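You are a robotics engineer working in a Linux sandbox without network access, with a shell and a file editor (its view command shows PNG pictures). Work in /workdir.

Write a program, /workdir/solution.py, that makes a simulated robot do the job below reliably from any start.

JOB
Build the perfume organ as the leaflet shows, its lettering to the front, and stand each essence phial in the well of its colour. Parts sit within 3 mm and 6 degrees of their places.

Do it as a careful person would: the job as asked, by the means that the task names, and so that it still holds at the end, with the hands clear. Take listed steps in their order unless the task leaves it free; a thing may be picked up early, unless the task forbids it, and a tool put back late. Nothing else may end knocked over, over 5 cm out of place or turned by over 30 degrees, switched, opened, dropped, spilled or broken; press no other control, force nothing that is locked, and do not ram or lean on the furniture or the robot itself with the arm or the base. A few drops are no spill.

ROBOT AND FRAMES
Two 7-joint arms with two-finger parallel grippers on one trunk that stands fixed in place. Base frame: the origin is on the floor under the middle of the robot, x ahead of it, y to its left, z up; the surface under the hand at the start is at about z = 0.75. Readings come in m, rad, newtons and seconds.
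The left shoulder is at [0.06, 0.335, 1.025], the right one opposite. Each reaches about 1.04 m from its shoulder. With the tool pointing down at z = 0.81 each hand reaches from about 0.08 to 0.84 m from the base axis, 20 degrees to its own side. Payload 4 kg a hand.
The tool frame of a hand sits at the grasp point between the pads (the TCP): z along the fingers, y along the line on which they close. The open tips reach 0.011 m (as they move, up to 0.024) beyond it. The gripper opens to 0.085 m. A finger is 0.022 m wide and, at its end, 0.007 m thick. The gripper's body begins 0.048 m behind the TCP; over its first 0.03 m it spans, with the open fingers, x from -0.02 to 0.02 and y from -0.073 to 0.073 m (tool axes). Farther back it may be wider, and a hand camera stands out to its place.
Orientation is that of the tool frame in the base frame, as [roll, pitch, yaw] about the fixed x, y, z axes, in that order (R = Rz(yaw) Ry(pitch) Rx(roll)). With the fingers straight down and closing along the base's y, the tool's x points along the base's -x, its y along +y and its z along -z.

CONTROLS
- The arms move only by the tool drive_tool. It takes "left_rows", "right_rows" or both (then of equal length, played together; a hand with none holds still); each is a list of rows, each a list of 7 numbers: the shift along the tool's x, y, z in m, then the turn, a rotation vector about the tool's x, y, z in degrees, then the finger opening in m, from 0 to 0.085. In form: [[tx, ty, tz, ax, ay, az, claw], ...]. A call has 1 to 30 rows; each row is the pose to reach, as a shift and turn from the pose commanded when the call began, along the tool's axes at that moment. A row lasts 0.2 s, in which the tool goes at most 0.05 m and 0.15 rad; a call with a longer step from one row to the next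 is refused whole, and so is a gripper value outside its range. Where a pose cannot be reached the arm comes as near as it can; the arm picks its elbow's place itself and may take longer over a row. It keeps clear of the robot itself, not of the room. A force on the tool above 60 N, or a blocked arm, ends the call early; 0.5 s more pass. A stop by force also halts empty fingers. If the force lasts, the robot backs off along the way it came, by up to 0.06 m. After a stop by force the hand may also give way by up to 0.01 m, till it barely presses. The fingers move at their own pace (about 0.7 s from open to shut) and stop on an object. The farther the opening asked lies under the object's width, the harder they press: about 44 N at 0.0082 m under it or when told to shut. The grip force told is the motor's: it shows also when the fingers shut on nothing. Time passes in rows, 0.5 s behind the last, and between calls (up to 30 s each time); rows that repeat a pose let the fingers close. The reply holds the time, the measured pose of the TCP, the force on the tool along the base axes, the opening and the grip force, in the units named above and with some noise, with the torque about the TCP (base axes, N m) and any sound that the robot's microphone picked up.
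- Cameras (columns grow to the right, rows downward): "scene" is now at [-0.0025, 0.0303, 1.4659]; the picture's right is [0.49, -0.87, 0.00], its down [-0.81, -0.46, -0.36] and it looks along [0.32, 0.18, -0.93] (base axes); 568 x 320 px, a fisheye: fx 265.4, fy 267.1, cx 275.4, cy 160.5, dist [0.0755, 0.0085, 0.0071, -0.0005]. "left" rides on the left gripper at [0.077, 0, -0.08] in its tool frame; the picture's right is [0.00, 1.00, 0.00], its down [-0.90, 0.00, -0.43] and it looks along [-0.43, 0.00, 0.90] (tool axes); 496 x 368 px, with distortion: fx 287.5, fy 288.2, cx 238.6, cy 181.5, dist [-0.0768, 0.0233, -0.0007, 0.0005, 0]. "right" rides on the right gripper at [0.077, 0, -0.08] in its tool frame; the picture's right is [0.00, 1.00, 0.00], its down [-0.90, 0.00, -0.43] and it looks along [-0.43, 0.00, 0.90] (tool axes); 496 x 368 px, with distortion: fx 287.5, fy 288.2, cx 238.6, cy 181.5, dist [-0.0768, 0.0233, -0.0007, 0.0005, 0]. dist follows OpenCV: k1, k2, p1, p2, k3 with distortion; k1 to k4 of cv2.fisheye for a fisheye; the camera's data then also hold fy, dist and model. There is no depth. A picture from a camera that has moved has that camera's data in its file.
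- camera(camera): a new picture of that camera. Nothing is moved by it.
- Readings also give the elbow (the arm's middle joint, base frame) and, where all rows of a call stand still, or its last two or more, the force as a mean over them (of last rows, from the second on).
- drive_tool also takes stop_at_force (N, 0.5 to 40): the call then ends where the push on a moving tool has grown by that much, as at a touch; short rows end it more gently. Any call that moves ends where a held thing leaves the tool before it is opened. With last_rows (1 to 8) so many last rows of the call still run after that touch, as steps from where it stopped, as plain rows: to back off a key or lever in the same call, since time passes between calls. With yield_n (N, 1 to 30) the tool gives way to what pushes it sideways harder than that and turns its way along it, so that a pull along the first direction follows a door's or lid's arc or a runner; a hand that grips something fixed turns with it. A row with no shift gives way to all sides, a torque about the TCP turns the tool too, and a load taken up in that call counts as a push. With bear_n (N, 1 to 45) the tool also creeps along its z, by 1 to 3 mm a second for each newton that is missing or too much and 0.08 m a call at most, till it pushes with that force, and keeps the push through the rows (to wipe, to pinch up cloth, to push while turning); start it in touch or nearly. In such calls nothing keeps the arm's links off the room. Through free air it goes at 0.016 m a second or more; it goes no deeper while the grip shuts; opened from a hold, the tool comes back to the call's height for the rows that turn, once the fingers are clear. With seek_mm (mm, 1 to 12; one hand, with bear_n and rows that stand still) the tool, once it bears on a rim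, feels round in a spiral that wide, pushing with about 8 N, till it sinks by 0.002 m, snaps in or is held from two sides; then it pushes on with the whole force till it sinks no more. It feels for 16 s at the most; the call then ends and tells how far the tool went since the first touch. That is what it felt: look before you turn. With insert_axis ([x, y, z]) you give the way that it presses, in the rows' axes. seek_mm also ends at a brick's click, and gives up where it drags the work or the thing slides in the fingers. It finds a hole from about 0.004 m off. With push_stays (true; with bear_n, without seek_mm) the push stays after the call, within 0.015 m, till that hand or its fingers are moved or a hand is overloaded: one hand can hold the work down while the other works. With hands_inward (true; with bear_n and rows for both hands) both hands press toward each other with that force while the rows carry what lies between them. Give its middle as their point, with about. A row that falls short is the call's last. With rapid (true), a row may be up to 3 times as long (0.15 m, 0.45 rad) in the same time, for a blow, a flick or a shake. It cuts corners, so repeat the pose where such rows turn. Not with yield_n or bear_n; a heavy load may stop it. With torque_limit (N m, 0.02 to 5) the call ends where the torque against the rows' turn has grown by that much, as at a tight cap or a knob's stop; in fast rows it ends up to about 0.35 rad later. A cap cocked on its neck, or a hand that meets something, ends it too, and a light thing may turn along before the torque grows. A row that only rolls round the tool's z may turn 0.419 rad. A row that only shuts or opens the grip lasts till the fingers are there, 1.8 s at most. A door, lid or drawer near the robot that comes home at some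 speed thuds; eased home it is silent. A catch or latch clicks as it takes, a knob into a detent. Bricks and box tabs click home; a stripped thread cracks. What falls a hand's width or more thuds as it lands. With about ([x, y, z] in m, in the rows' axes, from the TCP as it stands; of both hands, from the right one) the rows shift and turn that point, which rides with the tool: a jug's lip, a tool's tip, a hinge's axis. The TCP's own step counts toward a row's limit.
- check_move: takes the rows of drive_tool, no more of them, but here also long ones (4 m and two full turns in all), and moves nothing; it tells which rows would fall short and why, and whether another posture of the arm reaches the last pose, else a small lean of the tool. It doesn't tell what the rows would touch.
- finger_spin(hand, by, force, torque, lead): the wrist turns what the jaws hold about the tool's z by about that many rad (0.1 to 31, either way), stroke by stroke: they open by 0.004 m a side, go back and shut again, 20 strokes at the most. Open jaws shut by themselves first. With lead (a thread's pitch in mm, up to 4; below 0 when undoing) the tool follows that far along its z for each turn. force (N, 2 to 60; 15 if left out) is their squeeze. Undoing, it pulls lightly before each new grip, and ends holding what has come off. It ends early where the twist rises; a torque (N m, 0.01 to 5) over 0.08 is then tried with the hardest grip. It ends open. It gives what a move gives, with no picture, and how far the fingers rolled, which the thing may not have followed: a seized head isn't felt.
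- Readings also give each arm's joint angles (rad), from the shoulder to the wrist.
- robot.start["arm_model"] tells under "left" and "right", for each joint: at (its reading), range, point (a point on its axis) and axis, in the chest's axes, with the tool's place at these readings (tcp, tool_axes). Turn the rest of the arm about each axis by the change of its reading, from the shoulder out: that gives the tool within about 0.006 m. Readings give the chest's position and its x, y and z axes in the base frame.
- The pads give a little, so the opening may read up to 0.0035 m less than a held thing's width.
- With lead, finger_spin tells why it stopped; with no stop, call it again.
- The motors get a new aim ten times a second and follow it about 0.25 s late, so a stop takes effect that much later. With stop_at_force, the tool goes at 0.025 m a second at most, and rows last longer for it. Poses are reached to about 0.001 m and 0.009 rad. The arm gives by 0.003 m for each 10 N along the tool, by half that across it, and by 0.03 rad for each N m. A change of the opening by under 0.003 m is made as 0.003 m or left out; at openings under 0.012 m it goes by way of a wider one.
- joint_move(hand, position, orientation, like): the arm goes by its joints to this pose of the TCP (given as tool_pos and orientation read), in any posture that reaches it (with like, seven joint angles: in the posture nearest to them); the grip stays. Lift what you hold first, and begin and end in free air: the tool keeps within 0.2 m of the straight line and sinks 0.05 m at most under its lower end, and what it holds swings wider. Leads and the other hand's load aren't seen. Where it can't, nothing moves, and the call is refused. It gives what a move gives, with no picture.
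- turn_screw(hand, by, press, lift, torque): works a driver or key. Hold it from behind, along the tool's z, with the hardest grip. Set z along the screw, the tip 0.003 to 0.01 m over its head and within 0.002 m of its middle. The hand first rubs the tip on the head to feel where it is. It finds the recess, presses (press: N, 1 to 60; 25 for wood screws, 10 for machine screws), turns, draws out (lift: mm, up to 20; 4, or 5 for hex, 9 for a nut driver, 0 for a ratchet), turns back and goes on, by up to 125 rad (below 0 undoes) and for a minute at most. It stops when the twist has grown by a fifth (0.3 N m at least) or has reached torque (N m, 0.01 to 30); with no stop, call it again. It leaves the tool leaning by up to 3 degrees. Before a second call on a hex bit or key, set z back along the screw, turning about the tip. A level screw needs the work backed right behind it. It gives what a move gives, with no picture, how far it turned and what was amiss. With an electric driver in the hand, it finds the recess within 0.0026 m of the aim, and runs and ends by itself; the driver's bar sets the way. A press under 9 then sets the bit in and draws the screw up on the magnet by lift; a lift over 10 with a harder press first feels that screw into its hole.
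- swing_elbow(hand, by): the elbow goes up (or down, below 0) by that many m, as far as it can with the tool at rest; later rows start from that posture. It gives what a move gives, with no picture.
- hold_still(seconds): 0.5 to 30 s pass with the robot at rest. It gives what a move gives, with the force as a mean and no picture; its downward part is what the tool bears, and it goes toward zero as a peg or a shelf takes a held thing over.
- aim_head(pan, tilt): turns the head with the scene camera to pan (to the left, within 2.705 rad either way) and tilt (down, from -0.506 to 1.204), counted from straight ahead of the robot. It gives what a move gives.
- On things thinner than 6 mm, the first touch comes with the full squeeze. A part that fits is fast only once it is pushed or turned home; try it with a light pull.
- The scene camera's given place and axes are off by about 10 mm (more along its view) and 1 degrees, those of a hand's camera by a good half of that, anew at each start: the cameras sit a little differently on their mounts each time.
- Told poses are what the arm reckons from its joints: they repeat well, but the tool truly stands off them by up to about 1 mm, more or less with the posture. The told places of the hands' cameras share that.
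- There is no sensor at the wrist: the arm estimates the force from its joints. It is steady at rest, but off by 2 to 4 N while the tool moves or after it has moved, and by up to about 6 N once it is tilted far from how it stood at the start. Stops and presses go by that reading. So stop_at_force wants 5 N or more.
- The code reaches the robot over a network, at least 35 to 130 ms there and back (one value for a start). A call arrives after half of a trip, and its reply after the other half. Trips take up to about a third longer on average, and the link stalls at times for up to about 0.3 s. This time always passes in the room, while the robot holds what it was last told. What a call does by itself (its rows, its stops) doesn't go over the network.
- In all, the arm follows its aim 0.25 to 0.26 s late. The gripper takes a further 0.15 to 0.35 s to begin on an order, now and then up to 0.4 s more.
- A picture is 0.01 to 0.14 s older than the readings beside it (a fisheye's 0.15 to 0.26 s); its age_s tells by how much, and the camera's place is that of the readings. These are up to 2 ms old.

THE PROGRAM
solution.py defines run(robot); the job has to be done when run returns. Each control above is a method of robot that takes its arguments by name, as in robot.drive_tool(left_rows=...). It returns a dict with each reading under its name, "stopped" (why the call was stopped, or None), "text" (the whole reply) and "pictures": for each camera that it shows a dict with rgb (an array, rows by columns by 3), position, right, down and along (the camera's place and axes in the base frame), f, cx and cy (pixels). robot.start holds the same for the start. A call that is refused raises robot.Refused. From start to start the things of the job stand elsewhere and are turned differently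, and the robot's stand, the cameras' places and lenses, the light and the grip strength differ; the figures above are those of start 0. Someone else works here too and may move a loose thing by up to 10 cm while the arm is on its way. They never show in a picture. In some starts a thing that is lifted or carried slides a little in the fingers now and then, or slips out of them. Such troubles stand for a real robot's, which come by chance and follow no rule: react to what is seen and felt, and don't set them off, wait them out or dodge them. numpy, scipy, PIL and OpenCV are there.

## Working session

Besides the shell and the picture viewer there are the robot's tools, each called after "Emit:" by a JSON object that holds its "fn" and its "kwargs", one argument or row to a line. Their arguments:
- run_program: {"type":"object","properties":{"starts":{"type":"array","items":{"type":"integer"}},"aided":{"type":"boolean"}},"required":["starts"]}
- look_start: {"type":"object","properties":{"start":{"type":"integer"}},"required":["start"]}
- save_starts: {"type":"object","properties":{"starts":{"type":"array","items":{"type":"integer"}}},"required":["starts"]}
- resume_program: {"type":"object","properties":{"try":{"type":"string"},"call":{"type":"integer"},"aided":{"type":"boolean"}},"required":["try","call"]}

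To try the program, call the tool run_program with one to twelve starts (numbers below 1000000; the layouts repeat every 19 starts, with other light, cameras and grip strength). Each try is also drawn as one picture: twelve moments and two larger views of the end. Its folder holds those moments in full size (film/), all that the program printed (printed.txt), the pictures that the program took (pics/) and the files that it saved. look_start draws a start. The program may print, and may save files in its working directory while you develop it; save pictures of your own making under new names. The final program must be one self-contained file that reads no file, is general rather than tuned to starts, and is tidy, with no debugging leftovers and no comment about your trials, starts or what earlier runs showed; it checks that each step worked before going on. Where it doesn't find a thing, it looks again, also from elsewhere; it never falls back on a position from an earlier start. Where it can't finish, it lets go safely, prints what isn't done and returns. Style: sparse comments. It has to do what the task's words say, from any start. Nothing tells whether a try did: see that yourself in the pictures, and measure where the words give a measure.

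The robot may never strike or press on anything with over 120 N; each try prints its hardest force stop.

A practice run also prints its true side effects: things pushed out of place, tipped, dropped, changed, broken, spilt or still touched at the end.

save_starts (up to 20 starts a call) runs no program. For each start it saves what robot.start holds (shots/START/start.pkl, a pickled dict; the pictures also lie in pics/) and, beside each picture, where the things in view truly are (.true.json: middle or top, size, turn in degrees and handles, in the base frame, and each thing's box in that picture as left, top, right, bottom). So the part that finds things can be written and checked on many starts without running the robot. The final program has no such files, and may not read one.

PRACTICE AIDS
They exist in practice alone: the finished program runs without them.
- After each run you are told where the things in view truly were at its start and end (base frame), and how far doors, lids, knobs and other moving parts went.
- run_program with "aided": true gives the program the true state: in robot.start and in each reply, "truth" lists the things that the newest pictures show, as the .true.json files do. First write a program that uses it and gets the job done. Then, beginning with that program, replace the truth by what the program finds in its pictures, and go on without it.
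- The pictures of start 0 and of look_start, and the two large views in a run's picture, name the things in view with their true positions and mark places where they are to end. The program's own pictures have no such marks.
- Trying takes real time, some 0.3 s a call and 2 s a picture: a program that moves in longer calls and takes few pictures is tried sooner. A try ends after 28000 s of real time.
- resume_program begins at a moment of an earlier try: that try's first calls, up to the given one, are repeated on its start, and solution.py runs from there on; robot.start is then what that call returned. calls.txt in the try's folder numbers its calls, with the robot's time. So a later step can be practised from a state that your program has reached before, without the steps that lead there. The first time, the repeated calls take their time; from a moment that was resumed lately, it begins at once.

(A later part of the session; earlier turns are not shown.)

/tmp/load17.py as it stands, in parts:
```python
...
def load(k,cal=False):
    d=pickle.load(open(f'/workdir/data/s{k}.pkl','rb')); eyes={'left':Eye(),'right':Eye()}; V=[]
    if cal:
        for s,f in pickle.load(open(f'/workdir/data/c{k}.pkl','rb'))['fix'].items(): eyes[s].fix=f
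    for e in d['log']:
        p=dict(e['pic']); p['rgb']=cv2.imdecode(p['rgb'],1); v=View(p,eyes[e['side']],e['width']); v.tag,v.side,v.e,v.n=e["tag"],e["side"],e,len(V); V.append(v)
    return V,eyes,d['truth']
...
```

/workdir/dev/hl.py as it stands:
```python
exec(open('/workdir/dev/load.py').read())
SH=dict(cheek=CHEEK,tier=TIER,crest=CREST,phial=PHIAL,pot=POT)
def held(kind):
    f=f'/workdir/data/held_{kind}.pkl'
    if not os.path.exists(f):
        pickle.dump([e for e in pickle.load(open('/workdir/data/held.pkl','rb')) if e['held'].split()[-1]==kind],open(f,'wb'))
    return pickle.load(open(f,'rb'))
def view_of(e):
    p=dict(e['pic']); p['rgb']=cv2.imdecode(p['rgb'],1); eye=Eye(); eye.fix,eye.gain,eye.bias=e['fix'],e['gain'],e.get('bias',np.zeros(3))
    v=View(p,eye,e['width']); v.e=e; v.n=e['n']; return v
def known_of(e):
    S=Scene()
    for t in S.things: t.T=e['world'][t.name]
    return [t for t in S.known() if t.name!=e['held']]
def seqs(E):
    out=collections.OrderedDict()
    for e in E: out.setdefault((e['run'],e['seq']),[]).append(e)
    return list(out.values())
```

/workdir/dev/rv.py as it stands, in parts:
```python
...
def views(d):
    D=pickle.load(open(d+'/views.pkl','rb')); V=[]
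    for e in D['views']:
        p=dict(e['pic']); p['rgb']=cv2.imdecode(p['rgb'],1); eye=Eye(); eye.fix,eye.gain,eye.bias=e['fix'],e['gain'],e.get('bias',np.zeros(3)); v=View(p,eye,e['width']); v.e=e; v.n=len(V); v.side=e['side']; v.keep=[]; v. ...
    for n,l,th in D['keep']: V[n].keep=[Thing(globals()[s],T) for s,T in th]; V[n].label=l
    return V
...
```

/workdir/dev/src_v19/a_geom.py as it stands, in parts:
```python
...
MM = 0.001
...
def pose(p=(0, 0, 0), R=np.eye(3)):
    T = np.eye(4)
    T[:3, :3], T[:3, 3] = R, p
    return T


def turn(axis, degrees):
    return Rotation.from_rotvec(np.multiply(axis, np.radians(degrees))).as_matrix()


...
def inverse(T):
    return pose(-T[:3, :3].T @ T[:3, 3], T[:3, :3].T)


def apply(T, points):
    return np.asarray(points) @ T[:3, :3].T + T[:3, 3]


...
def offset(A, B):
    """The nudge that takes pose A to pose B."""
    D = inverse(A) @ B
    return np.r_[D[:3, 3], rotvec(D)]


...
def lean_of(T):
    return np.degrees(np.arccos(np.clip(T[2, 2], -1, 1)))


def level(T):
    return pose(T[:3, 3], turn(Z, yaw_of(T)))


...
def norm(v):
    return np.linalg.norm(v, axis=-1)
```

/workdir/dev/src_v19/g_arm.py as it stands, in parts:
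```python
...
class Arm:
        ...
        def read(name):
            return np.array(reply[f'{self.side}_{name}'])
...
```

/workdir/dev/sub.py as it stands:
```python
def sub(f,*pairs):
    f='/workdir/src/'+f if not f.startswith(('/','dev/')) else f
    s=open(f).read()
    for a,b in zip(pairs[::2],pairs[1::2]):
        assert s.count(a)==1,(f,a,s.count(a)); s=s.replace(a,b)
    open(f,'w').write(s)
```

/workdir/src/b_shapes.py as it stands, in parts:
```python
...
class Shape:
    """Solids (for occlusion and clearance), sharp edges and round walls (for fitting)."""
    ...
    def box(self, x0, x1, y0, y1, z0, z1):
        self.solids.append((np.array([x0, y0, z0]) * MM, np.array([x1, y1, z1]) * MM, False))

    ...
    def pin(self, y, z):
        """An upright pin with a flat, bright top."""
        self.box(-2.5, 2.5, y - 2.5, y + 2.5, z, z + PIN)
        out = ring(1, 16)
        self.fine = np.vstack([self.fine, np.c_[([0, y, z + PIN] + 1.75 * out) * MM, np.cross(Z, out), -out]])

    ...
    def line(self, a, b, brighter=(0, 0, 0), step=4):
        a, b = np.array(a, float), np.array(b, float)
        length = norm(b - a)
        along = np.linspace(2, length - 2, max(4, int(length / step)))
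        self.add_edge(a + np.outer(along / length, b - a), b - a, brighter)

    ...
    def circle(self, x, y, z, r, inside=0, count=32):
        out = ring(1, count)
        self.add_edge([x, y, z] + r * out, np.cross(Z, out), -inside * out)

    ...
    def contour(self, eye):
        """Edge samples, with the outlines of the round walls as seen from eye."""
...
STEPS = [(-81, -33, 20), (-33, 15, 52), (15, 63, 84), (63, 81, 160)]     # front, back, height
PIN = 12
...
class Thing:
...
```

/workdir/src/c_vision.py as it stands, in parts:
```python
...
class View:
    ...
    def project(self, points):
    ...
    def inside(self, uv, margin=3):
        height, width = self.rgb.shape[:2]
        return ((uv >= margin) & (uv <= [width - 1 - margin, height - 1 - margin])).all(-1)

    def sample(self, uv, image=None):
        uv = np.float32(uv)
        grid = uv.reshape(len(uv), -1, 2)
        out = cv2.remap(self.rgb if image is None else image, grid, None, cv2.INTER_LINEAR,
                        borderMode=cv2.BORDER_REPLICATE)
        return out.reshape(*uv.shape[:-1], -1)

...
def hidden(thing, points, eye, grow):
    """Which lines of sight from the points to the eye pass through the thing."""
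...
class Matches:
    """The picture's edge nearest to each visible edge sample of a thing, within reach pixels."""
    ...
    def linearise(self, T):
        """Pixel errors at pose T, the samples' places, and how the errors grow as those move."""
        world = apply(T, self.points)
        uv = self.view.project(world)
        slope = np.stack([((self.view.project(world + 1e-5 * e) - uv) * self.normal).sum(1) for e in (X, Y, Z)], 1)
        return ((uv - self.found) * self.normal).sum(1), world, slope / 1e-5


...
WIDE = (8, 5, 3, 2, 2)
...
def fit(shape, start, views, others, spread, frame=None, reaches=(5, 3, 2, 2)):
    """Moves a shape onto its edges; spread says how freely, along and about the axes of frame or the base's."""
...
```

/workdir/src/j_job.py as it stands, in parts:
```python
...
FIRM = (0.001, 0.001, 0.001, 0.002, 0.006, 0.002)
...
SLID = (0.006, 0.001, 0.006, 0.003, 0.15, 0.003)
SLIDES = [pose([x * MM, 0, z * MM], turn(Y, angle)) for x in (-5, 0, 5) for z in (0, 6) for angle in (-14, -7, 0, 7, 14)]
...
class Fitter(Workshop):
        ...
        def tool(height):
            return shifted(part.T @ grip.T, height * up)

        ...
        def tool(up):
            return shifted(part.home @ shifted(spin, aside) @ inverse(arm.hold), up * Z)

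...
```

```bash
cd /workdir && cat > dev/t_h3.py <<'EOF'
exec(open('/workdir/dev/hl.py').read())
def stairs():
    s=Shape(360,0.52); below=9
    for front,back,top in STEPS:
        s.box(-5,5,front,back,0,top); s.pin((front+back)/2,top)
        s.line((-5,front,top),(5,front,top),step=1); 
        if below>9: s.line((-5,front,below),(5,front,below),step=1)
        below=top
    return s
ST=stairs()
GRID=np.stack(np.meshgrid(np.arange(-12,12.1)*MM,np.arange(-5,24.1)*MM,np.arange(-20,20.1),indexing='ij'),-1)
def slides(view,shape,hold,k=6):
    T=view.tool@hold
    rows=shape.contour(apply(inverse(T),view.T[:3,3]))
    world=apply(T,rows[:,:3])
    ok=(abs(rows[:,3:6]@hold[1,:3])>0.8)&~hidden(Thing(shape,T),world,view.T[:3,3],-0.3*MM)&(norm(view.project(world)-view.centre)<300)
    P=apply(hold,rows[ok,:3])
    slope=norm(cv2.Sobel(view.rgb,-1,0,1,scale=1/8))/np.sqrt(view.rgb.mean(2)/120+0.15)
    edges=cv2.GaussianBlur(cv2.dilate(np.clip(slope/4,0,1)*(slope>=cv2.dilate(slope,np.ones((5,1)))),np.ones((3,1))),(0,0),1.2).astype(np.float32)
    sc=np.zeros(GRID.shape[:3])
    for a in range(GRID.shape[2]):
        Q=(P@turn(Y,GRID[0,0,a,2]).T)[None]+(GRID[:,:,a,:2].reshape(-1,2)@np.array([X,Z]))[:,None]
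        uv=view.project(apply(view.tool,Q))
        sc[:,:,a]=(view.sample(uv,edges)[...,0]*view.inside(uv)).mean(1).reshape(GRID.shape[:2])
    from scipy.ndimage import maximum_filter
    pk=np.argwhere(sc==maximum_filter(sc,3)); pk=sorted(pk,key=lambda a:-sc[tuple(a)])[:k]
    return [view.tool@pose([GRID[tuple(a)][0],0,GRID[tuple(a)][1]],turn(Y,GRID[tuple(a)][2]))@hold for a in pk]
if __name__=='__main__':
  S=seqs(held('cheek')); out=[]; t=time.time()
  for s in S:
    h0=s[0]['grip']; hold=h0; line=[]
    for e in s:
        v=view_of(e); kn=known_of(e)
        kept=fit(ST,v.tool@hold,[v],kn,FIRM,v.tool,WIDE)
        G=slides(v,ST,h0)
        other=max((fit(ST,g,[v],kn,SLID,v.tool,(3,2,2)) for g in G),key=merit)
        f=other if other.support>kept.support+0.15 else kept
        hold=inverse(v.tool)@f.T
        d=offset(v.tool@h0,f.T)*1000; do=offset(e['found'],f.T)*1000; d2=offset(kept.T,other.T)*1000
        out.append(dict(run=e['run'],n=e['n'],kept=kept,other=other,f=f,d=d,do=do,d2=d2,e=e,v=None))
  print(time.time()-t)
  pickle.dump([{k:(tuple(x) if isinstance(x,Fit) else x) for k,x in o.items() if k!='e'} for o in out],open('/workdir/data/h3.pkl','wb'))
  np.set_printoptions(precision=1)
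  sup=np.array([o['f'].support for o in out]); print(np.percentile(sup,[0,1,2,5,10,25,50]), np.percentile([o['f'].count for o in out],[0,5,50,100]))
  for o in out:
    if norm(o['do'][1:3])>1.5 or abs(o['do'][3])>15 or o['f'] is o['other'] or o['f'].support<0.45:
        print(o['run'],o['n'],'kept %.2f other %.2f %d'%(o['kept'].support,o['other'].support,o['f'].count),'O' if o['f'] is o['other'] else 'K','from grip',o['d'][:4],'vs old',o['do'][:4])
EOF
python3 dev/t_h3.py
```

```text
91.79127311706543
[0.3 0.6 0.6 0.6 0.7 0.7 0.8] [51. 60. 70. 88.]
022_start28 31 kept 0.88 other 0.81 81 K from grip [ 0.3 -1.   1.  -8.9] vs old [-0.2 -1.1  1.1 -9. ]
022_start28 32 kept 0.86 other 0.82 81 K from grip [  0.2  -1.2   1.  -12.9] vs old [ -0.3  -1.4   1.2 -13.5]
022_start28 43 kept 0.83 other 0.81 82 K from grip [ 0.2 -1.1  1.  -9.2] vs old [-0.2 -1.3  1.2 -9.9]
022_start28 44 kept 0.85 other 0.85 83 K from grip [  0.2  -1.3   1.1 -12.9] vs old [ -0.4  -1.5   1.4 -14.3]
023_start68 37 kept 0.64 other 0.80 67 O from grip [ -0.2  -1.2   0.8 -15.4] vs old [ -0.5  -0.8   0.7 -14.6]
035_start75 49 kept 0.26 other 0.33 70 K from grip [ 1.5 -0.7  0.5 -1.3] vs old [ 3.7 -1.1  0.6 -2.7]
035_start75 50 kept 0.32 other 0.32 70 K from grip [ 1.6 -0.8  0.3 -1.7] vs old [ 4.  -0.9  0.7 -3.1]
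036_start75 37 kept 0.70 other 0.76 87 K from grip [ 0.2 -0.7 -5.6 -1.5] vs old [-0.1 -1.4  1.9  3.2]
036_start75 38 kept 0.73 other 0.75 88 K from grip [ 0.3 -0.6 -6.  -3.7] vs old [ 0.1 -1.3  1.5  1.6]
036_start75 93 kept 0.69 other 0.81 82 K from grip [ 0.1 -1.1  0.7 -9.7] vs old [ -0.3  -1.9   0.8 -10.9]
036_start75 94 kept 0.72 other 0.85 82 K from grip [  0.1  -1.5   0.9 -16.2] vs old [ -0.3  -2.4   0.9 -17.5]
036_start99 37 kept 0.61 other 0.65 63 K from grip [-0.  -0.5  1.3 -5.5] vs old [-0.1 -1.6  1.7 -6.9]
036_start99 38 kept 0.67 other 0.65 63 K from grip [ 0.  -0.8  1.4 -8.8] vs old [  0.   -1.7   1.6 -10.1]
037_start28 34 kept 0.53 other 0.74 74 O from grip [  0.5  -3.6   2.4 -50.4] vs old [-0.3 -0.2  0.1 -3.1]
037_start28 45 kept 0.72 other 0.77 86 K from grip [-0.   0.1 -6.1 -3.9] vs old [  0.3  -1.2   0.4 -18.8]
037_start28 48 kept 0.74 other 0.80 86 K from grip [ 0.1  0.5 -6.1  6. ] vs old [  0.1  -1.1   0.5 -15.5]
037_start59 34 kept 0.57 other 0.82 67 O from grip [  0.1  -4.8   3.6 -70.5] vs old [  0.   -2.4   1.1 -30.4]
037_start59 35 kept 0.83 other 0.83 67 K from grip [  0.1  -4.8   3.7 -70.7] vs old [  0.1  -2.3   1.  -29.7]
037_start59 36 kept 0.73 other 0.75 67 K from grip [  0.   -4.7   3.6 -69.6] vs old [  0.1  -2.2   0.9 -27.8]
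037_start59 37 kept 0.62 other 0.79 67 O from grip [  -0.    -6.8    5.  -102.1] vs old [  0.1  -2.4   1.1 -29.2]
037_start59 38 kept 0.80 other 0.80 67 K from grip [   0.    -7.     5.8 -104.8] vs old [ -0.2  -1.9   0.8 -21.5]
037_start59 39 kept 0.79 other 0.77 67 K from grip [   0.    -7.1    6.  -107.1] vs old [ -0.   -2.2   1.  -24.1]
037_start59 40 kept 0.81 other 0.82 67 K from grip [   0.1   -7.2    6.  -108.2] vs old [ -0.   -2.1   0.9 -24.3]
037_start59 41 kept 0.55 other 0.70 67 O from grip [  -0.1  -10.     7.7 -152.3] vs old [ -0.1  -2.7   1.  -29.9]
037_start73 34 kept 0.69 other 0.85 81 O from grip [  0.1  -1.7   1.5 -23.9] vs old [ 0.  -0.7  0.5 -8. ]
037_start73 45 kept 0.47 other 0.84 86 O from grip [-0.4  2.  -3.  32.2] vs old [-0.1 -0.1  0.3  1.7]
037_start73 49 kept 0.57 other 0.82 85 O from grip [-0.4  5.  -4.  73.2] vs old [ 0.1 -0.   0.2  2.5]
037_start75 34 kept 0.61 other 0.87 82 O from grip [ -0.3  -3.6   2.6 -48.6] vs old [-0.1 -0.2  0.2 -2.1]
037_start75 37 kept 0.51 other 0.70 82 O from grip [  0.   -6.2   4.4 -91.7] vs old [-0.2 -0.5  0.3 -4.8]
037_start75 46 kept 0.58 other 0.66 82 K from grip [ 0.5  0.9 -0.1  7.1] vs old [  0.   -1.6   0.3 -36.2]
037_start75 47 kept 0.59 other 0.83 87 O from grip [ 0.3  2.6 -0.6 43.5] vs old [-0.1 -0.  -0.2 -1.6]
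038_start109 31 kept 0.27 other 0.70 72 O from grip [ 0.1 -0.5 -5.   0.1] vs old [ 0.1 -0.1  0.2  1.1]
039_start111 38 kept 0.02 other 0.96 80 O from grip [  0.1  -0.7 -20.3  -9.8] vs old [  0.5  -1.1 -20.2  -9.8]
039_start111 39 kept 0.98 other 0.99 80 K from grip [  0.1  -0.5 -20.4  -8.3] vs old [  1.3   0.3 -19.3  -8.1]
039_start111 40 kept 0.96 other 0.98 80 K from grip [ -0.   -0.5 -20.4  -7.5] vs old [  1.2   2.  -19.5   5. ]
039_start111 41 kept 0.70 other 0.83 79 K from grip [ -0.4  -0.7 -18.8  -7.7] vs old [  1.5   7.4 -19.4  57.2]
039_start111 42 kept 0.77 other 0.76 80 K from grip [ -0.4  -1.  -18.5  -7.4] vs old [  1.7   7.2 -18.6  57.5]
039_start111 43 kept 0.84 other 0.80 80 K from grip [ -0.3  -1.4 -18.4  -9. ] vs old [  1.4   7.5 -19.4  58.1]
039_start111 44 kept 0.82 other 0.76 80 K from grip [ -0.2  -1.5 -18.2 -11.7] vs old [  1.4   7.5 -19.7  56.1]
039_start111 45 kept 0.85 other 0.84 80 K from grip [ -0.2  -1.8 -16.9 -17.8] vs old [  2.2   6.8 -18.2  48.3]
039_start111 46 kept 0.77 other 0.76 80 K from grip [ -0.3  -2.  -16.9 -19.8] vs old [  2.    6.7 -17.8  45.5]
039_start111 47 kept 0.88 other 0.86 80 K from grip [ -0.2  -2.  -16.8 -21.1] vs old [  1.4   1.8  -9.4 -13.8]
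039_start111 48 kept 0.62 other 0.91 80 O from grip [ -0.1   1.1 -17.7  19.6] vs old [  1.2   0.7  -6.  -29. ]
039_start111 49 kept 0.64 other 0.73 83 K from grip [  0.1   2.5 -17.7  28.4] vs old [  1.5  -1.1  -2.6 -57.7]
039_start111 50 kept 0.72 other 0.85 85 K from grip [ -0.1   2.7 -17.6  32.6] vs old [  1.   -1.5  -1.3 -53.8]
039_start111 51 kept 0.72 other 0.83 85 K from grip [ -0.2   2.9 -17.6  35.4] vs old [  1.2  -1.2  -1.2 -49.9]
039_start111 52 kept 0.73 other 0.76 85 K from grip [ -0.2   3.  -17.7  37.4] vs old [  1.3  15.   -5.  151.9]
039_start111 53 kept 0.62 other 0.89 82 O from grip [  0.7   5.5 -17.9  69.3] vs old [  1.7  20.3  -5.7 213.1]
039_start111 54 kept 0.66 other 0.71 81 K from grip [  0.1   5.6 -17.9  70.4] vs old [  1.5  22.4  -6.6 216.6]
039_start114 40 kept 0.84 other 0.85 63 K from grip [ 0.  -0.2  0.8  1. ] vs old [ 1.1  7.4 -6.5 30.2]
039_start114 41 kept 0.92 other 0.92 63 K from grip [ 0.3 -0.7  1.3 -4.2] vs old [ 1.3  7.9 -6.6 37. ]
039_start114 44 kept 0.93 other 0.90 63 K from grip [-0.1 -0.9  1.3 -8. ] vs old [ 1.1  7.5 -6.6 29.9]
039_start114 45 kept 0.87 other 0.88 63 K from grip [  0.2  -1.    1.5 -11.2] vs old [ 1.2  9.7 -7.3 50.5]
039_start114 46 kept 0.91 other 0.91 63 K from grip [ -0.1  -1.2   1.7 -12.2] vs old [ 1.3 10.  -7.8 49.3]
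039_start114 47 kept 0.88 other 0.90 63 K from grip [ -0.2  -1.3   1.7 -12.8] vs old [ 1.2 10.5 -8.1 49.5]
039_start114 48 kept 0.91 other 0.89 63 K from grip [ -0.2  -1.2   1.7 -12.8] vs old [ 1.3 11.6 -8.8 54.5]
039_start114 49 kept 0.86 other 0.86 62 K from grip [ -0.4  -1.2   2.  -12.7] vs old [ 1.1 10.5 -8.5 43.6]
039_start114 50 kept 0.87 other 0.89 63 K from grip [ -0.3  -1.2   1.9 -13.4] vs old [ 1.7 11.2 -9.4 44.6]
039_start114 51 kept 0.90 other 0.89 63 K from grip [ -0.2  -1.2   1.9 -13.1] vs old [ 1.2 11.  -9.1 43.7]
039_start114 52 kept 0.86 other 0.21 63 K from grip [ -0.2  -1.2   2.  -13.6] vs old [ 1.2 10.7 -9.1 38.7]
039_start114 53 kept 0.86 other 0.88 63 K from grip [ 0.2 -0.4  1.9 -4.2] vs old [ 1.1 10.6 -8.7 44.1]
039_start114 54 kept 0.80 other 0.79 64 K from grip [ 0.  -0.2  1.7 -0.4] vs old [  0.4  -0.8  -0.9 -32.5]
039_start114 65 kept 0.21 other 0.82 61 O from grip [  0.1   2.9 -25.8  49.2] vs old [  1.7   1.  -26.9  47.3]
039_start114 66 kept 0.69 other 0.82 63 K from grip [ -0.2   2.3 -26.   46.4] vs old [  2.2   1.  -27.5  46. ]
039_start114 67 kept 0.69 other 0.86 61 O from grip [ -0.4  -1.3 -24.4   3.2] vs old [  1.8   0.8 -27.7  42.3]
039_start115 33 kept 0.64 other 0.82 77 O from grip [ -0.2  -3.    2.3 -37.1] vs old [-0.1 -0.1  0.4  1.3]
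```

```bash
cd /workdir && cat > dev/t_h4.py <<'EOF'
exec(open('/workdir/dev/t_h3.py').read().split("if __name__")[0])
S=seqs(held('cheek')); R=collections.defaultdict(list); D=[]; Do=[]
for s in S:
    e=s[0]; h0=e['grip']; v=view_of(e); kn=known_of(e); T=v.tool@h0
    f=fit(ST,T,[v],kn,FIRM,v.tool,WIDE)
    d=offset(T,f.T)*1000
    if f.support<0.6 or norm(d[:3])>2.2: continue
    D.append(d); Do.append(offset(T,e['found'])*1000)
    m=Matches(v,Thing(ST,T),kn,3); err,world,slope=m.linearise(T)
    dist=norm(world-v.T[:3,3]); down=err*m.normal[:,1]*dist/v.focal[0]*1000   # model minus picture, downward, mm
    G=collections.defaultdict(list)
    for p,w,x,n in zip(m.points*1000,m.weight,down,m.normal):
        if w>0.5 and abs(n[1])>0.85:
            pin=min(STEPS,key=lambda t:abs(t[2]+PIN-p[2]))
            key=('pin',pin[2],'front' if p[1]<(pin[0]+pin[1])/2 else 'back') if abs(pin[2]+PIN-p[2])<0.1 else ('edge',round(p[1]),round(p[2]))
            G[key].append(x/n[1]**2)
    for k,x in G.items(): R[k].append(np.median(x))
for k in sorted(R,key=str): print(k,len(R[k]),'%.2f +- %.2f'%(np.median(R[k]),np.std(R[k])))
print(len(D),'new',np.mean(D,0),np.std(D,0)); print('old',np.mean(Do,0),np.std(Do,0))
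print(collections.Counter((round(np.degrees(np.arcsin(s[0]['grip'][2,1]))),) for s in S))
EOF
python3 dev/t_h4.py
```

```text
('edge', -33, 20) 90 0.36 +- 0.35
('edge', -33, 52) 91 -0.06 +- 0.29
('edge', -81, 20) 1 -0.13 +- 0.00
('edge', 15, 52) 88 -0.30 +- 0.41
('edge', 15, 84) 87 -0.43 +- 0.36
('edge', 63, 84) 12 -0.01 +- 0.52
('pin', 20, 'back') 49 0.43 +- 0.29
('pin', 20, 'front') 32 -0.11 +- 0.33
('pin', 52, 'back') 86 0.03 +- 0.21
('pin', 52, 'front') 87 -0.27 +- 0.39
('pin', 84, 'back') 75 -0.35 +- 0.31
('pin', 84, 'front') 72 -0.47 +- 0.47
91 new [ 0.02 -0.48  0.58 -4.06 -0.02  0.02] [0.13 0.33 0.59 3.22 0.1  0.16]
old [ 0.02 -0.1   0.12 -0.66 -0.21  0.26] [0.3  0.38 0.62 1.68 0.43 0.57]
Counter({(12,): 83, (20,): 15, (30,): 4, (29,): 1})
```

```bash
cd /workdir && cat > dev/t_h5.py <<'EOF'
exec(open('/workdir/dev/t_h3.py').read().split("if __name__")[0])
S=seqs(held('cheek')); R=collections.defaultdict(list); D=[]; cache={}
for s in S:
    e0=s[0]
    if e0['run'] not in cache: cache={e0['run']:pickle.load(open('/workdir/runs/'+e0['run']+'/views.pkl','rb'))}
    e=dict(cache[e0['run']]['views'][e0['n']-1]); e['n']=0; e['held']=e0['held']; v=view_of(e); kn=known_of(e)
    T=v.tool@e0['grip']
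    if lean_of(T)>2 or e['width']<0.014: continue
    f=fit(ST,T,[v],kn,FIRM,v.tool,WIDE); d=offset(T,f.T)*1000
    if f.support<0.5 or norm(d[:3])>2.2: continue
    D.append(np.r_[d,offset(level(T),T)[3]*1000])
    m=Matches(v,Thing(ST,T),kn,3); err,world,slope=m.linearise(T)
    dist=norm(world-v.T[:3,3]); down=err*m.normal[:,1]*dist/v.focal[0]*1000
    G=collections.defaultdict(list)
    for p,w,x,n in zip(m.points*1000,m.weight,down,m.normal):
        if w>0.5 and abs(n[1])>0.85:
            pin=min(STEPS,key=lambda t:abs(t[2]+PIN-p[2]))
            key=('pin',pin[2],'front' if p[1]<(pin[0]+pin[1])/2 else 'back') if abs(pin[2]+PIN-p[2])<0.1 else ('edge',round(p[1]),round(p[2]))
            G[key].append(x/n[1]**2)
    for k,x in G.items(): R[k].append(np.median(x))
for k in sorted(R,key=str): print(k,len(R[k]),'%.2f +- %.2f'%(np.median(R[k]),np.std(R[k])))
print(len(D),'new',np.mean(D,0),np.std(D,0))
EOF
python3 dev/t_h5.py
```

```text
('edge', -33, 20) 97 0.22 +- 0.34
('edge', -33, 52) 97 -0.11 +- 0.26
('edge', -81, 20) 1 -0.10 +- 0.00
('edge', 15, 52) 97 -0.58 +- 0.34
('edge', 15, 84) 95 -0.04 +- 0.35
('edge', 63, 84) 89 -0.35 +- 0.54
('pin', 20, 'back') 53 0.47 +- 0.37
('pin', 20, 'front') 31 -0.14 +- 0.35
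('pin', 52, 'back') 97 -0.03 +- 0.28
('pin', 52, 'front') 71 -0.20 +- 0.41
('pin', 84, 'back') 96 -0.36 +- 0.37
('pin', 84, 'front') 95 0.49 +- 0.40
97 new [-0.04 -0.12  0.26 -0.74  0.07 -0.11 -0.32] [0.38 0.31 0.36 2.55 0.17 0.26 4.37]
```

```bash
cd /workdir && cat > dev/t_h6.py <<'EOF'
exec(open('/workdir/dev/t_h3.py').read().split("if __name__")[0])
def mk(dz=0,r=1.75,conc=True,cv=0,step=1,pins=3):
    s=Shape(360,0.52); below=9
    for i,(front,back,top) in enumerate(STEPS):
        s.box(-5,5,front,back,0,top); y=(front+back)/2
        s.box(-2.5,2.5,y-2.5,y+2.5,top,top+PIN)
        if i<pins: s.circle(0,y,top+PIN+dz,r,1,16)
        s.line((-5,front,top+cv),(5,front,top+cv),step=step)
        if below>9 and conc: s.line((-5,front,below),(5,front,below),step=step)
        below=top
    return s
S=seqs(held('cheek')); C=[]
for s in S:
    e=s[0]; v=view_of(e); kn=known_of(e); T=v.tool@e['grip']
    f=fit(ST,T,[v],kn,FIRM,v.tool,WIDE)
    if f.support<0.6 or norm(offset(T,f.T)[:3])>2.2*MM: continue
    C.append((v,kn,T))
for kw in [{},dict(dz=.5),dict(dz=1),dict(r=1.5),dict(r=1.5,dz=.5),dict(conc=False),dict(pins=2),dict(cv=.3),dict(dz=.5,cv=.3),dict(dz=.5,cv=.5),dict(dz=1,cv=.5)]:
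    sh=mk(**kw); D=[]
    for v,kn,T in C:
        f=fit(sh,T,[v],kn,FIRM,v.tool,WIDE); f=fit(sh,f.T,[v],kn,FIRM,v.tool,WIDE); D.append(np.r_[offset(T,f.T)[:4]*1000,f.support])
    print(kw,np.mean(D,0),np.std(D,0))
EOF
python3 dev/t_h6.py
```

```text
{} [ 0.02 -0.6   0.61 -5.87  0.8 ] [0.14 0.4  0.63 4.83 0.07]
{'dz': 0.5} [ 0.01 -0.49  0.4  -5.06  0.7 ] [0.21 0.4  0.67 4.78 0.08]
{'dz': 1} [ 0.02 -0.43  0.29 -4.43  0.63] [0.25 0.43 0.79 4.41 0.08]
{'r': 1.5} [ 0.04 -0.45  0.56 -3.8   0.89] [0.11 0.41 0.65 4.64 0.09]
{'r': 1.5, 'dz': 0.5} [ 0.03 -0.39  0.28 -3.92  0.76] [0.17 0.41 0.69 4.74 0.09]
{'conc': False} [ 0.02 -0.37  0.52 -3.02  0.81] [0.13 0.33 0.63 2.81 0.1 ]
{'pins': 2} [ 0.04 -0.58  0.72 -4.56  0.81] [0.12 0.4  0.66 4.86 0.07]
{'cv': 0.3} [ 0.02 -0.46  0.45 -3.14  0.82] [0.15 0.41 0.63 4.74 0.09]
{'dz': 0.5, 'cv': 0.3} [ 0.02 -0.45  0.24 -4.    0.73] [0.17 0.42 0.63 5.07 0.09]
{'dz': 0.5, 'cv': 0.5} [ 0.02 -0.39  0.12 -2.9   0.75] [0.13 0.43 0.61 5.06 0.08]
{'dz': 1, 'cv': 0.5} [ 0.02 -0.3  -0.03 -1.88  0.65] [0.22 0.44 0.67 4.93 0.09]
```

```bash
cd /workdir && sed -i 's/^for kw in .*/for kw in [dict(r=1.5,conc=False),dict(r=1.5,cv=.3),dict(r=1.5,cv=.5),dict(r=1.4,cv=.3),dict(r=1.3,cv=.3),dict(r=1.5,cv=.3,dz=.2),dict(r=1.5,cv=.3,dz=-.2),dict(r=1.5,cv=.3,conc=False),dict(r=1.45,cv=.3,step=.6),dict(r=1.45,cv=.3,step=1.5)]:/' dev/t_h6.py && python3 dev/t_h6.py
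```

```text
{'r': 1.5, 'conc': False} [ 0.05 -0.19  0.46 -0.51  0.91] [0.12 0.35 0.65 3.09 0.1 ]
{'r': 1.5, 'cv': 0.3} [ 0.06 -0.35  0.42 -1.75  0.88] [0.11 0.41 0.64 4.54 0.09]
{'r': 1.5, 'cv': 0.5} [ 0.06 -0.28  0.33 -0.41  0.87] [0.12 0.42 0.64 4.56 0.1 ]
{'r': 1.4, 'cv': 0.3} [ 0.05 -0.36  0.43 -1.83  0.88] [0.13 0.42 0.64 4.68 0.09]
{'r': 1.3, 'cv': 0.3} [ 0.03 -0.39  0.46 -2.16  0.82] [0.18 0.41 0.64 4.74 0.1 ]
{'r': 1.5, 'cv': 0.3, 'dz': 0.2} [ 0.05 -0.35  0.32 -2.15  0.87] [0.11 0.42 0.64 4.62 0.1 ]
{'r': 1.5, 'cv': 0.3, 'dz': -0.2} [ 0.06 -0.36  0.53 -1.49  0.88] [0.12 0.41 0.65 4.56 0.09]
{'r': 1.5, 'cv': 0.3, 'conc': False} [ 0.06 -0.15  0.33  0.63  0.92] [0.12 0.33 0.64 2.94 0.09]
{'r': 1.45, 'cv': 0.3, 'step': 0.6} [ 0.06 -0.39  0.43 -2.36  0.88] [0.12 0.44 0.65 5.3  0.1 ]
{'r': 1.45, 'cv': 0.3, 'step': 1.5} [ 0.06 -0.3   0.4  -1.1   0.88] [0.13 0.4  0.65 3.96 0.1 ]
```

```bash
cd /workdir && python3 - <<'EOF'
exec(open('/workdir/dev/sub.py').read())
import shutil; shutil.copytree('/workdir/src','/workdir/dev/src_v20',dirs_exist_ok=True)
sub('b_shapes.py','1.75 * out','1.5 * out')
EOF
cat > dev/t_h7.py <<'EOF'
exec(open('/workdir/dev/hl.py').read())
from scipy.ndimage import maximum_filter
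def stairs():
    s=Shape(360,0.52)
    for front,back,top in STEPS:
        s.box(-5,5,front,back,0,top); s.pin((front+back)/2,top)
        s.line((-5,front,top),(5,front,top),step=1)
    return s
ST=stairs()
def slides(view, shape, hold):
    T = view.tool @ hold
    rows = shape.contour(apply(inverse(T), view.T[:3, 3]))
    world = apply(T, rows[:, :3])
    across = (abs(rows[:, 3:6] @ hold[1, :3]) > 0.8) & ~hidden(Thing(shape, T), world, view.T[:3, 3], -0.3 * MM)
    points = apply(hold, rows[across & view.inside(view.project(world), -60), :3])
    if not len(points): return [T]
    slope = norm(cv2.Sobel(view.rgb, -1, 0, 1)) / np.sqrt(view.rgb.mean(2) / 120 + 0.15)
    ridges = np.minimum(slope / 32, 1) * (slope >= maximum_filter(slope, (5, 1)))
    edges = cv2.GaussianBlur(maximum_filter(ridges, (3, 1)), (0, 0), 1.2)
    shifts = np.mgrid[-12:13, :1, -5:33].T[:, 0] * MM
    turns = [turn(Y, angle) for angle in range(-20, 21)]
    uv = np.array([view.project(apply(view.tool, shifts[:, :, None] + points @ R.T)) for R in turns])
    score = (view.sample(uv.reshape(len(turns) * len(shifts), -1, 2), edges).reshape(uv.shape[:-1]) * view.inside(uv)).sum(-1)
    peaks = sorted(np.argwhere(score == maximum_filter(score, 3)), key=lambda at: -score[tuple(at)])
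    return [view.tool @ pose(shifts[i, j], turns[k]) @ hold for k, i, j in peaks[:8]]
if __name__=='__main__':
  np.set_printoptions(precision=1)
  kind=sys.argv[1]; sh=ST if kind=='cheek' else SH[kind]; t1=t2=0; n=0; A=[]
  for s in seqs(held(kind)):
    h0=s[0]['grip']
    for i,e in enumerate(s):
        v=view_of(e); kn=known_of(e); T=v.tool@h0
        moved_=offset(v.tool,e['found']@inverse(h0))*1000
        if not(norm(moved_[:3])>2 or abs(moved_[4])>20 or i==0 and kind!='phial'): continue
        t=time.time(); a=max((fit(sh,v.tool@g@h0,[v],kn,SLID,v.tool,WIDE) for g in SLIDES),key=merit); t1+=time.time()-t
        t=time.time(); b=max((fit(sh,g,[v],kn,SLID,v.tool,WIDE) for g in slides(v,sh,h0)),key=merit); t2+=time.time()-t; n+=1
        A.append((a.support,b.support))
        d=lambda f:(offset(v.tool,f.T@inverse(h0))*1000)[[0,2,4]]
        if abs(a.support-b.support)>0.08 or b.support<0.6: print(e['run'],e['n'],'old %.2f %d'%(a.support,a.count),d(a),'new %.2f %d'%(b.support,b.count),d(b),'run',moved_[[0,2,4]])
  print(kind,n,'%.2f %.2f s'%(t1/n,t2/n),np.mean(A,0)*100)
EOF
(python3 dev/t_h7.py cheek > v/c.txt &  python3 dev/t_h7.py tier > v/t.txt; python3 dev/t_h7.py crest >> v/t.txt; wait); cat v/c.txt v/t.txt | cut -c1-150
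```

```text
022_start31 31 old 0.83 49 [ 0.2 -1.   8.3] new 0.37 67 [ -10.5    9.4 -140.9] run [-0.2 -0.3 -2.2]
023_start60 37 old 0.64 38 [ -0.2   1.1 -20.9] new 0.37 58 [  -2.6   16.6 -295.1] run [ 0.4  1.7 -3.1]
023_start60 38 old 0.71 38 [ -0.2   1.1 -19.8] new 0.53 58 [   0.    -0.6 -254.2] run [ 0.3  1.9 -3.9]
023_start68 31 old 0.79 49 [  0.6  -0.4 -26. ] new 0.36 68 [   5.6   30.8 -281.9] run [ 0.4 -0.   1.7]
035_start70 37 old 0.94 42 [  0.4  -0.4 -21. ] new 0.80 41 [-0.1 -0.6 11.9] run [ 0.1 -0.9  3.4]
035_start71 31 old 1.00 39 [-0.1 -0.1  2.7] new 0.48 50 [  5.    9.7 269.8] run [0.3 0.5 2.1]
035_start75 49 old 0.35 60 [   0.    15.8 -163.5] new 0.39 73 [   2.2   20.3 -295.1] run [-0.3  0.1 -1.4]
035_start75 50 old 0.31 51 [-4.1 -4.6 14.9] new 0.37 71 [   4.9   25.2 -412.3] run [ 0.1  0.4 -1.3]
036_start73 31 old 1.00 61 [ 0.1 -0.4  5. ] new 0.41 71 [   2.7    0.9 -400.9] run [0.  0.3 1.6]
036_start91 37 old 0.99 59 [1.2 5.  1.2] new 0.88 60 [1.2 4.9 1. ] run [ 1.9  4.2 -1.5]
037_start73 42 old 0.94 61 [ 0.6  2.  -0. ] new 0.37 71 [   3.8    2.6 -408.3] run [0.7 2.  0.6]
037_start73 44 old 0.95 61 [0.6 2.2 1.3] new 0.51 52 [   5.1   35.3 -379.2] run [0.5 2.3 6.2]
037_start73 45 old 0.96 61 [  1.2   2.2 -35.4] new 0.39 59 [  -7.6   11.6 -282.9] run [  1.    2.5 -30.5]
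037_start73 46 old 0.96 61 [  1.2   2.2 -36.3] new 0.41 68 [  -7.5   11.5 -286. ] run [  1.1   2.4 -30.2]
037_start73 47 old 0.98 61 [  1.2   2.1 -37.3] new 0.38 62 [ -17.     1.5 -167.9] run [  1.1   2.3 -30.3]
037_start73 48 old 0.96 61 [  1.3   2.1 -38.7] new 0.49 52 [   3.4   38.8 -341. ] run [  1.1   2.4 -33.4]
037_start73 50 old 0.92 61 [  2.    2.4 -79.8] new 0.37 62 [ -16.2    0.4 -204.9] run [  1.8   2.4 -72.1]
037_start73 51 old 0.94 61 [  1.8   2.6 -75.2] new 0.39 62 [ -16.5    0.9 -197.4] run [  1.8   2.6 -73.5]
037_start73 52 old 0.93 61 [  2.    2.3 -79.4] new 0.56 61 [   2.1    2.4 -161.6] run [  2.    2.4 -80.7]
037_start75 38 old 0.90 65 [-1.6 -1.9 79.6] new 0.48 52 [   7.3   -4.8 -386. ] run [-1.8 -1.6 77.7]
038_start105 38 old 0.95 66 [-0.1 -0.5 -1.3] new 0.84 67 [-0.1 -0.5 -1.5] run [-0.2 -0.4  0.6]
038_start106 31 old 0.74 45 [ 0.2 -0.6  9.7] new 0.40 66 [   1.    14.  -120.3] run [ 0.3 -0.7  3.3]
038_start106 38 old 0.87 45 [-0.1 -0.5  2.9] new 0.41 63 [  -9.3    9.  -223. ] run [-0.1 -0.3 -0.8]
039_start111 38 old 0.46 57 [   9.7    5.9 -196. ] new 1.00 52 [  4.4  20.  -14.7] run [-0.4  0.2  0. ]
039_start111 41 old 0.68 59 [   7.2   11.9 -128.9] new 0.81 52 [ 4.2 18.3 -5.5] run [ 1.5  0.6 64.9]
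039_start111 43 old 0.51 54 [   9.7    4.6 -191.5] new 0.85 52 [ 4.3 18.4 -6.3] run [ 1.8  0.  67.1]
039_start111 44 old 0.69 55 [   6.8   12.4 -104.2] new 0.84 52 [ 4.2 18.3  0.5] run [ 1.8 -0.4 67.8]
039_start111 45 old 0.80 52 [  6.1  12.  -85.7] new 0.90 52 [ 3.7 17.1 19.3] run [ 1.8 -0.3 66.1]
039_start111 47 old 0.75 52 [  6.1  12.  -85.6] new 0.90 52 [ 3.9 17.   7.5] run [4.7 6.8 7.3]
039_start111 48 old 0.59 65 [   7.9    9.4 -171.3] new 0.98 52 [  4.2  16.9 -33.2] run [  6.2   9.5 -48.6]
039_start111 49 old 0.56 68 [   8.7    7.  -218.9] new 0.80 59 [  4.1  16.  -59.4] run [  6.7  12.  -86.2]
039_start111 51 old 0.87 61 [  4.1  15.9 -61.6] new 0.96 57 [  3.9  16.2 -50.9] run [  6.3  13.4 -85.3]
039_start111 54 old 0.54 47 [   6.2    5.7 -135.2] new 0.80 63 [  4.7  15.2 -98.5] run [  5.8  11.7 146.2]
039_start114 65 old 0.38 31 [  6.   -1.5 287.1] new 0.30 45 [-10.5  30.4  30.2] run [-1.9 -0.5 -1.8]
039_start114 66 old 0.31 30 [  4.5  -0.9 150.4] new 0.38 45 [  -4.2    4.1 -167.7] run [-1.6 -0.9 -0.4]
039_start114 67 old 0.36 30 [ 5.  10.5  1.5] new 0.33 56 [  10.8   25.9 -349.9] run [-3.  -1.5 39.1]
039_start117 39 old 0.60 51 [ -0.4   2.4 -79.1] new 0.33 67 [ -11.4   11.9 -138.6] run [ 0.4  0.2 -2.5]
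cheek 192 0.44 0.26 s [89.2 85.5]
021_start23 43 old 1.00 127 [-0.1 -0.  -1.2] new 0.27 204 [  0.4  23.8 339. ] run [-0.2 -0.3 -0.8]
021_start23 49 old 1.00 127 [-0.1 -0.2  0. ] new 0.26 200 [ -0.2  24.8 329.5] run [-0.2 -0.6 -0. ]
021_start26 43 old 1.00 123 [-0.2 -0.1  1.2] new 0.26 202 [  1.4  24.6 310.3] run [ 0.  -0.3  0.9]
022_start27 55 old 1.00 122 [-0.3  0.2 -1.6] new 0.21 175 [  9.   13.7 351.9] run [-0.6 -0.4 -1.3]
022_start29 43 old 0.99 131 [ 0.1 -0.1  0.5] new 0.27 193 [  0.3  14.9 223. ] run [-0.2 -0.5  0.5]
022_start29 49 old 1.00 144 [-0.2  0.   0.6] new 0.27 207 [ -1.9  25.  332. ] run [-0.5 -0.3  0.5]
022_start31 43 old 0.98 122 [-0.2  0.2 -1.8] new 0.23 194 [-10.1  15.4 296.5] run [-0.2 -0.2 -1.5]
022_start31 49 old 1.00 132 [-0.5  0.1 -1.7] new 0.22 202 [ -5.6   7.6 217.6] run [-0.4 -0.3 -1.6]
022_start31 55 old 1.00 122 [-0.4  0.2  0.4] new 0.28 195 [  0.1  23.4 326.8] run [-0.4 -0.2  0.1]
023_start62 43 old 1.00 123 [-0.3 -0.2 -0. ] new 0.25 196 [ -0.   22.5 308.8] run [-0.6 -0.6 -0.5]
023_start62 55 old 1.00 121 [-0.3  0.1 -0.2] new 0.30 197 [ -0.2  23.8 308.4] run [-0.6 -0.3 -0. ]
036_start91 43 old 1.00 115 [-0.   0.1 -0.8] new 0.25 169 [ -5.6   8.9 203.1] run [-0.4 -0.9 -0.7]
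036_start91 49 old 1.00 129 [-0.1  0.1 -1.5] new 0.27 198 [ -1.2  25.9 356.2] run [-0.6 -1.  -1.3]
036_start91 55 old 1.00 117 [-0.1  0.4 -2.7] new 0.26 175 [ -6.4  10.  201.3] run [-0.5 -0.7 -2.2]
036_start99 49 old 0.99 131 [-0.1  0.1  0.5] new 0.26 198 [  0.1  22.7 317. ] run [-0.1 -0.5  0.3]
038_start102 45 old 0.98 123 [-0.3  0.  -0.6] new 0.19 186 [ -4.8  26.3 364.5] run [-0.2  0.  -0.5]
038_start104 46 old 1.00 106 [-0.3 -0.2 -0.3] new 0.16 122 [ -9.9  -5.  280.4] run [-0.3 -0.2  0.1]
038_start104 61 old 1.00 105 [-0.3 -0.   0.2] new 0.28 142 [  0.2   4.5 208.1] run [-0.3 -0.   0.1]
038_start105 59 old 0.99 141 [-0.3 -0.2 -2.1] new 0.23 202 [ -5.9  22.1 363.6] run [-0.3 -0.2 -1.8]
038_start109 45 old 1.00 121 [ 0.1 -0.2  2.2] new 0.21 195 [ -5.1  24.5 366.5] run [ 0.1 -0.2  1.6]
038_start109 52 old 1.00 121 [ 0.3 -0.1  0.4] new 0.26 199 [ -0.1  24.  312.8] run [ 0.3 -0.1  0.5]
038_start109 59 old 0.99 119 [-0.3  0.2  0.7] new 0.26 197 [  0.2  23.2 324.9] run [-0.2  0.2  0.4]
039_start111 92 old 0.78 127 [ 0.6 -3.3  8.6] new 0.32 130 [ -5.7   5.7 238.4] run [ 0.7 -3.4  4.6]
039_start112 45 old 0.99 126 [-0.2  0.1 -0.9] new 0.23 199 [ -0.3  23.9 316.3] run [-0.2  0.1 -0.8]
039_start112 59 old 0.33 131 [  4.3   3.7 -36. ] new 0.18 171 [ -7.   15.  257.3] run [ 0.7 -1.4  1.6]
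039_start112 60 old 0.31 130 [  -2.7   -1.5 -136.1] new 0.16 143 [  1.7  15.3 -42.9] run [ 1.2 -2.2  3.3]
039_start112 61 old 0.28 134 [3.9 4.2 8.4] new 0.15 159 [  10.1   34.  -372. ] run [ 0.7 -4.  26.9]
039_start112 62 old 0.30 135 [3.8 4.2 8.6] new 0.13 151 [   8.4   25.  -291.6] run [ 0.6 -4.5 27.7]
039_start112 63 old 0.29 131 [3.8 4.1 8.9] new 0.15 173 [-10.1  12.4 319.5] run [ 0.5 -5.  27.8]
039_start112 64 old 0.30 133 [ 3.8  4.1 22.7] new 0.14 155 [  10.9   31.4 -366.5] run [ 0.4 -5.1 32.7]
039_start112 65 old 0.32 133 [ 3.6  5.1 30.8] new 0.13 161 [   8.5   33.7 -323. ] run [ 0.6 -6.1 44. ]
039_start112 66 old 0.36 131 [-5.5 -0.8 -9.8] new 0.20 162 [ 1.1 20.6 37. ] run [ 0.6 -6.5 41.3]
039_start112 67 old 0.34 133 [ 3.7  4.7 29.5] new 0.14 154 [  10.8   29.9 -362. ] run [ 1.2 -8.  40.5]
039_start112 68 old 0.32 134 [ 3.7  5.1 36.8] new 0.15 155 [  10.1   30.5 -351.6] run [ 1.4 -8.7 39.9]
039_start112 69 old 0.33 134 [ 3.2  5.1 42.7] new 0.16 155 [ 0.9 16.8 37.8] run [ 1.5 -9.1 43.2]
039_start112 70 old 0.35 134 [ 3.8  5.3 27.9] new 0.17 166 [ -0.2  16.3 187.1] run [ 1.6 -9.7 43.3]
039_start112 71 old 0.35 134 [ 3.4  5.2 35.1] new 0.19 173 [ -4.1   6.5 345.4] run [ 1.6 -9.8 43.6]
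039_start112 72 old 0.32 134 [ 3.8  5.5 34.5] new 0.18 168 [ -0.1  16.2 187.8] run [  1.5 -10.4  51.8]
039_start112 73 old 0.33 135 [-0.7  5.1 41.9] new 0.17 161 [  0.7  27.2 -51.9] run [  1.6 -11.1  46.1]
039_start112 74 old 0.40 135 [ 3.5  6.  47. ] new 0.15 162 [  10.1   30.3 -244.6] run [  1.8 -11.9  46.8]
039_start113 45 old 0.97 111 [-0.2  0.1 -0.8] new 0.24 190 [ -4.2  23.7 361.4] run [-0.2  0.   0. ]
039_start113 52 old 0.98 114 [-0.4  0.   3. ] new 0.28 187 [  0.1  22.7 321.5] run [-0.4  0.   2.5]
039_start115 48 old 1.00 116 [  0.8  -0.2 -42. ] new 0.20 134 [  0.7  26.1 330.1] run [  0.8  -0.2 -41.5]
039_start115 49 old 0.99 116 [  0.8  -0.2 -42. ] new 0.21 190 [  0.5  25.1 314.6] run [  0.8  -0.2 -41.9]
039_start115 50 old 1.00 116 [  0.8  -0.2 -42.1] new 0.23 156 [  0.5  25.1 313.6] run [  0.9  -0.2 -42.1]
039_start115 51 old 1.00 116 [  0.8  -0.2 -41.8] new 0.20 98 [  0.6  29.8 354.2] run [  0.8  -0.2 -41.9]
039_start118 45 old 1.00 115 [ 0.1 -0.1 -0.7] new 0.23 165 [ -5.2   8.3 213.7] run [ 0.  -0.1 -0.2]
039_start118 52 old 1.00 115 [-0.1  0.1  0.8] new 0.26 153 [ -1.5   8.  148.9] run [-0.1  0.1  0.6]
039_start119 45 old 1.00 120 [-0.4  0.   1.9] new 0.21 190 [  0.   23.2 321.7] run [-0.3  0.   1.3]
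039_start119 52 old 1.00 139 [-0.5  0.   0.6] new 0.24 191 [ -7.2   9.  213.7] run [-0.5 -0.   0.5]
039_start119 59 old 0.99 121 [   4.6    1.5 -277.7] new 0.20 193 [ -9.7  23.1 272.2] run [   4.6    1.5 -277.7]
039_start119 60 old 1.00 121 [   8.1   -3.8 -402.6] new 0.19 178 [-11.3   1.3 306.1] run [   8.1   -3.8 -402.5]
039_start119 61 old 1.00 122 [   8.    -3.8 -395.3] new 0.21 185 [  1.7  16.6 221.6] run [   8.    -3.8 -395.5]
039_start120 52 old 1.00 133 [-0.3  0.1 -0.4] new 0.19 186 [-11.4  16.  309.8] run [-0.3  0.1 -0.3]
tier 167 0.59 0.41 s [93.  74.2]
021_start27 159 old 0.77 107 [   7.3    7.2 -141.4] new 0.61 97 [ -12.6    4.3 -179. ] run [   7.6    6.6 -140.4]
021_start27 165 old 0.92 73 [-0.5  2.5 -0.9] new 0.60 94 [-11.4   5.7   3.8] run [-0.4  0.9 -2.7]
021_start27 171 old 0.93 72 [-0.3  1.5  3.8] new 0.58 92 [-12.8   4.8  -2.3] run [-0.1  0.3 -1.3]
022_start27 61 old 0.88 79 [-0.4 -0.4 10.3] new 0.73 84 [ -5.3   7.9 158.9] run [ 0.5 -1.   0.5]
022_start31 61 old 0.89 77 [-0.7  1.8 23.8] new 0.60 58 [-20.4  -2.8 -73.6] run [ 0.2 -0.1  0.3]
023_start57 69 old 0.80 57 [-0.2 -0.2  0.2] new 0.44 64 [ -16.6   -9.2 -141.7] run [-0.2 -0.6 -0.2]
023_start59 70 old 0.95 74 [-1.1 -0.4 25.9] new 0.82 76 [ -4.7   8.9 148.7] run [ 0.7 -1.2  1. ]
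023_start68 69 old 0.79 95 [  1.4  -2.1 -39. ] new 0.71 125 [ -4.4   8.5 138.8] run [-0.3 -0.4 -1. ]
035_start70 61 old 0.86 100 [  5.5  15.6 -10.2] new 0.67 133 [-11.2  21.9  21.6] run [  5.2  15.7 -10.2]
035_start70 62 old 0.87 102 [ 5.5 15.7 -4.7] new 0.67 129 [-16.9  20.2 -14.8] run [ 5.2 15.8 -9.4]
035_start74 61 old 0.90 62 [-0.6 -5.7 -4.8] new 0.53 78 [-19.4  -5.9  -6.7] run [-0.2 -0.7 -0.1]
036_start99 79 old 0.94 76 [0.1 7.  7.7] new 0.56 67 [-16.4   3.7 -90.5] run [0.1 7.6 7.7]
036_start99 80 old 0.93 76 [-0.3  7.7 16.9] new 0.58 67 [-16.6   3.9 -81.9] run [-0.   7.8  7.2]
039_start110 66 old 0.83 69 [-0.1  0.3 12.5] new 0.56 81 [ -6.5   0.6 -15.7] run [ 0.1 -0.3  0.3]
039_start113 66 old 0.91 76 [-0.6 -0.7 14.7] new 0.56 68 [-15.6  -6.1 -86.1] run [-0.  -0.7  1. ]
039_start113 68 old 0.90 51 [  4.8  -2.3 -27.7] new 0.56 67 [ -14.5   -6.9 -113.9] run [  0.9  -2.7 -29.3]
039_start113 69 old 0.93 74 [  0.7  -3.  -21.3] new 0.83 76 [-1.4 -0.1 33.3] run [  1.1  -2.9 -28.3]
039_start113 70 old 0.87 76 [-0.8 -1.  17.2] new 0.55 65 [ -17.    -7.8 -122.7] run [  1.2  -2.9 -28.2]
039_start113 72 old 0.98 55 [  1.9  -2.9 -57.2] new 0.73 66 [ -1.5  -3.5 -79.4] run [  1.8  -3.1 -54.9]
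039_start113 73 old 0.93 74 [  0.6  -1.9 -29.2] new 0.80 76 [-1.6  1.1 26.7] run [  1.7  -3.1 -55. ]
039_start113 74 old 0.88 75 [  1.6  -2.6 -50.4] new 0.79 76 [-2.   1.4 35.2] run [  1.8  -3.1 -55.3]
039_start113 75 old 0.98 51 [  0.9  -2.2 -51.8] new 0.58 67 [ -15.3   -5.1 -110.2] run [  0.8  -2.  -46.6]
039_start115 70 old 0.81 76 [-1.1  1.5 29.5] new 0.56 62 [ -22.4   -7.9 -102.2] run [-0.   0.   0.9]
039_start116 67 old 0.78 74 [  0.8  -2.3 -34.5] new 0.39 61 [ -16.9  -10.2 -230.5] run [-0.5 -0.5 -1.5]
039_start119 66 old 0.80 106 [-2.   2.8 60.6] new 0.52 82 [ -14.4    4.  -229.6] run [ 0.2 -0.   1.3]
crest 66 0.78 0.28 s [89.7 79. ]
```

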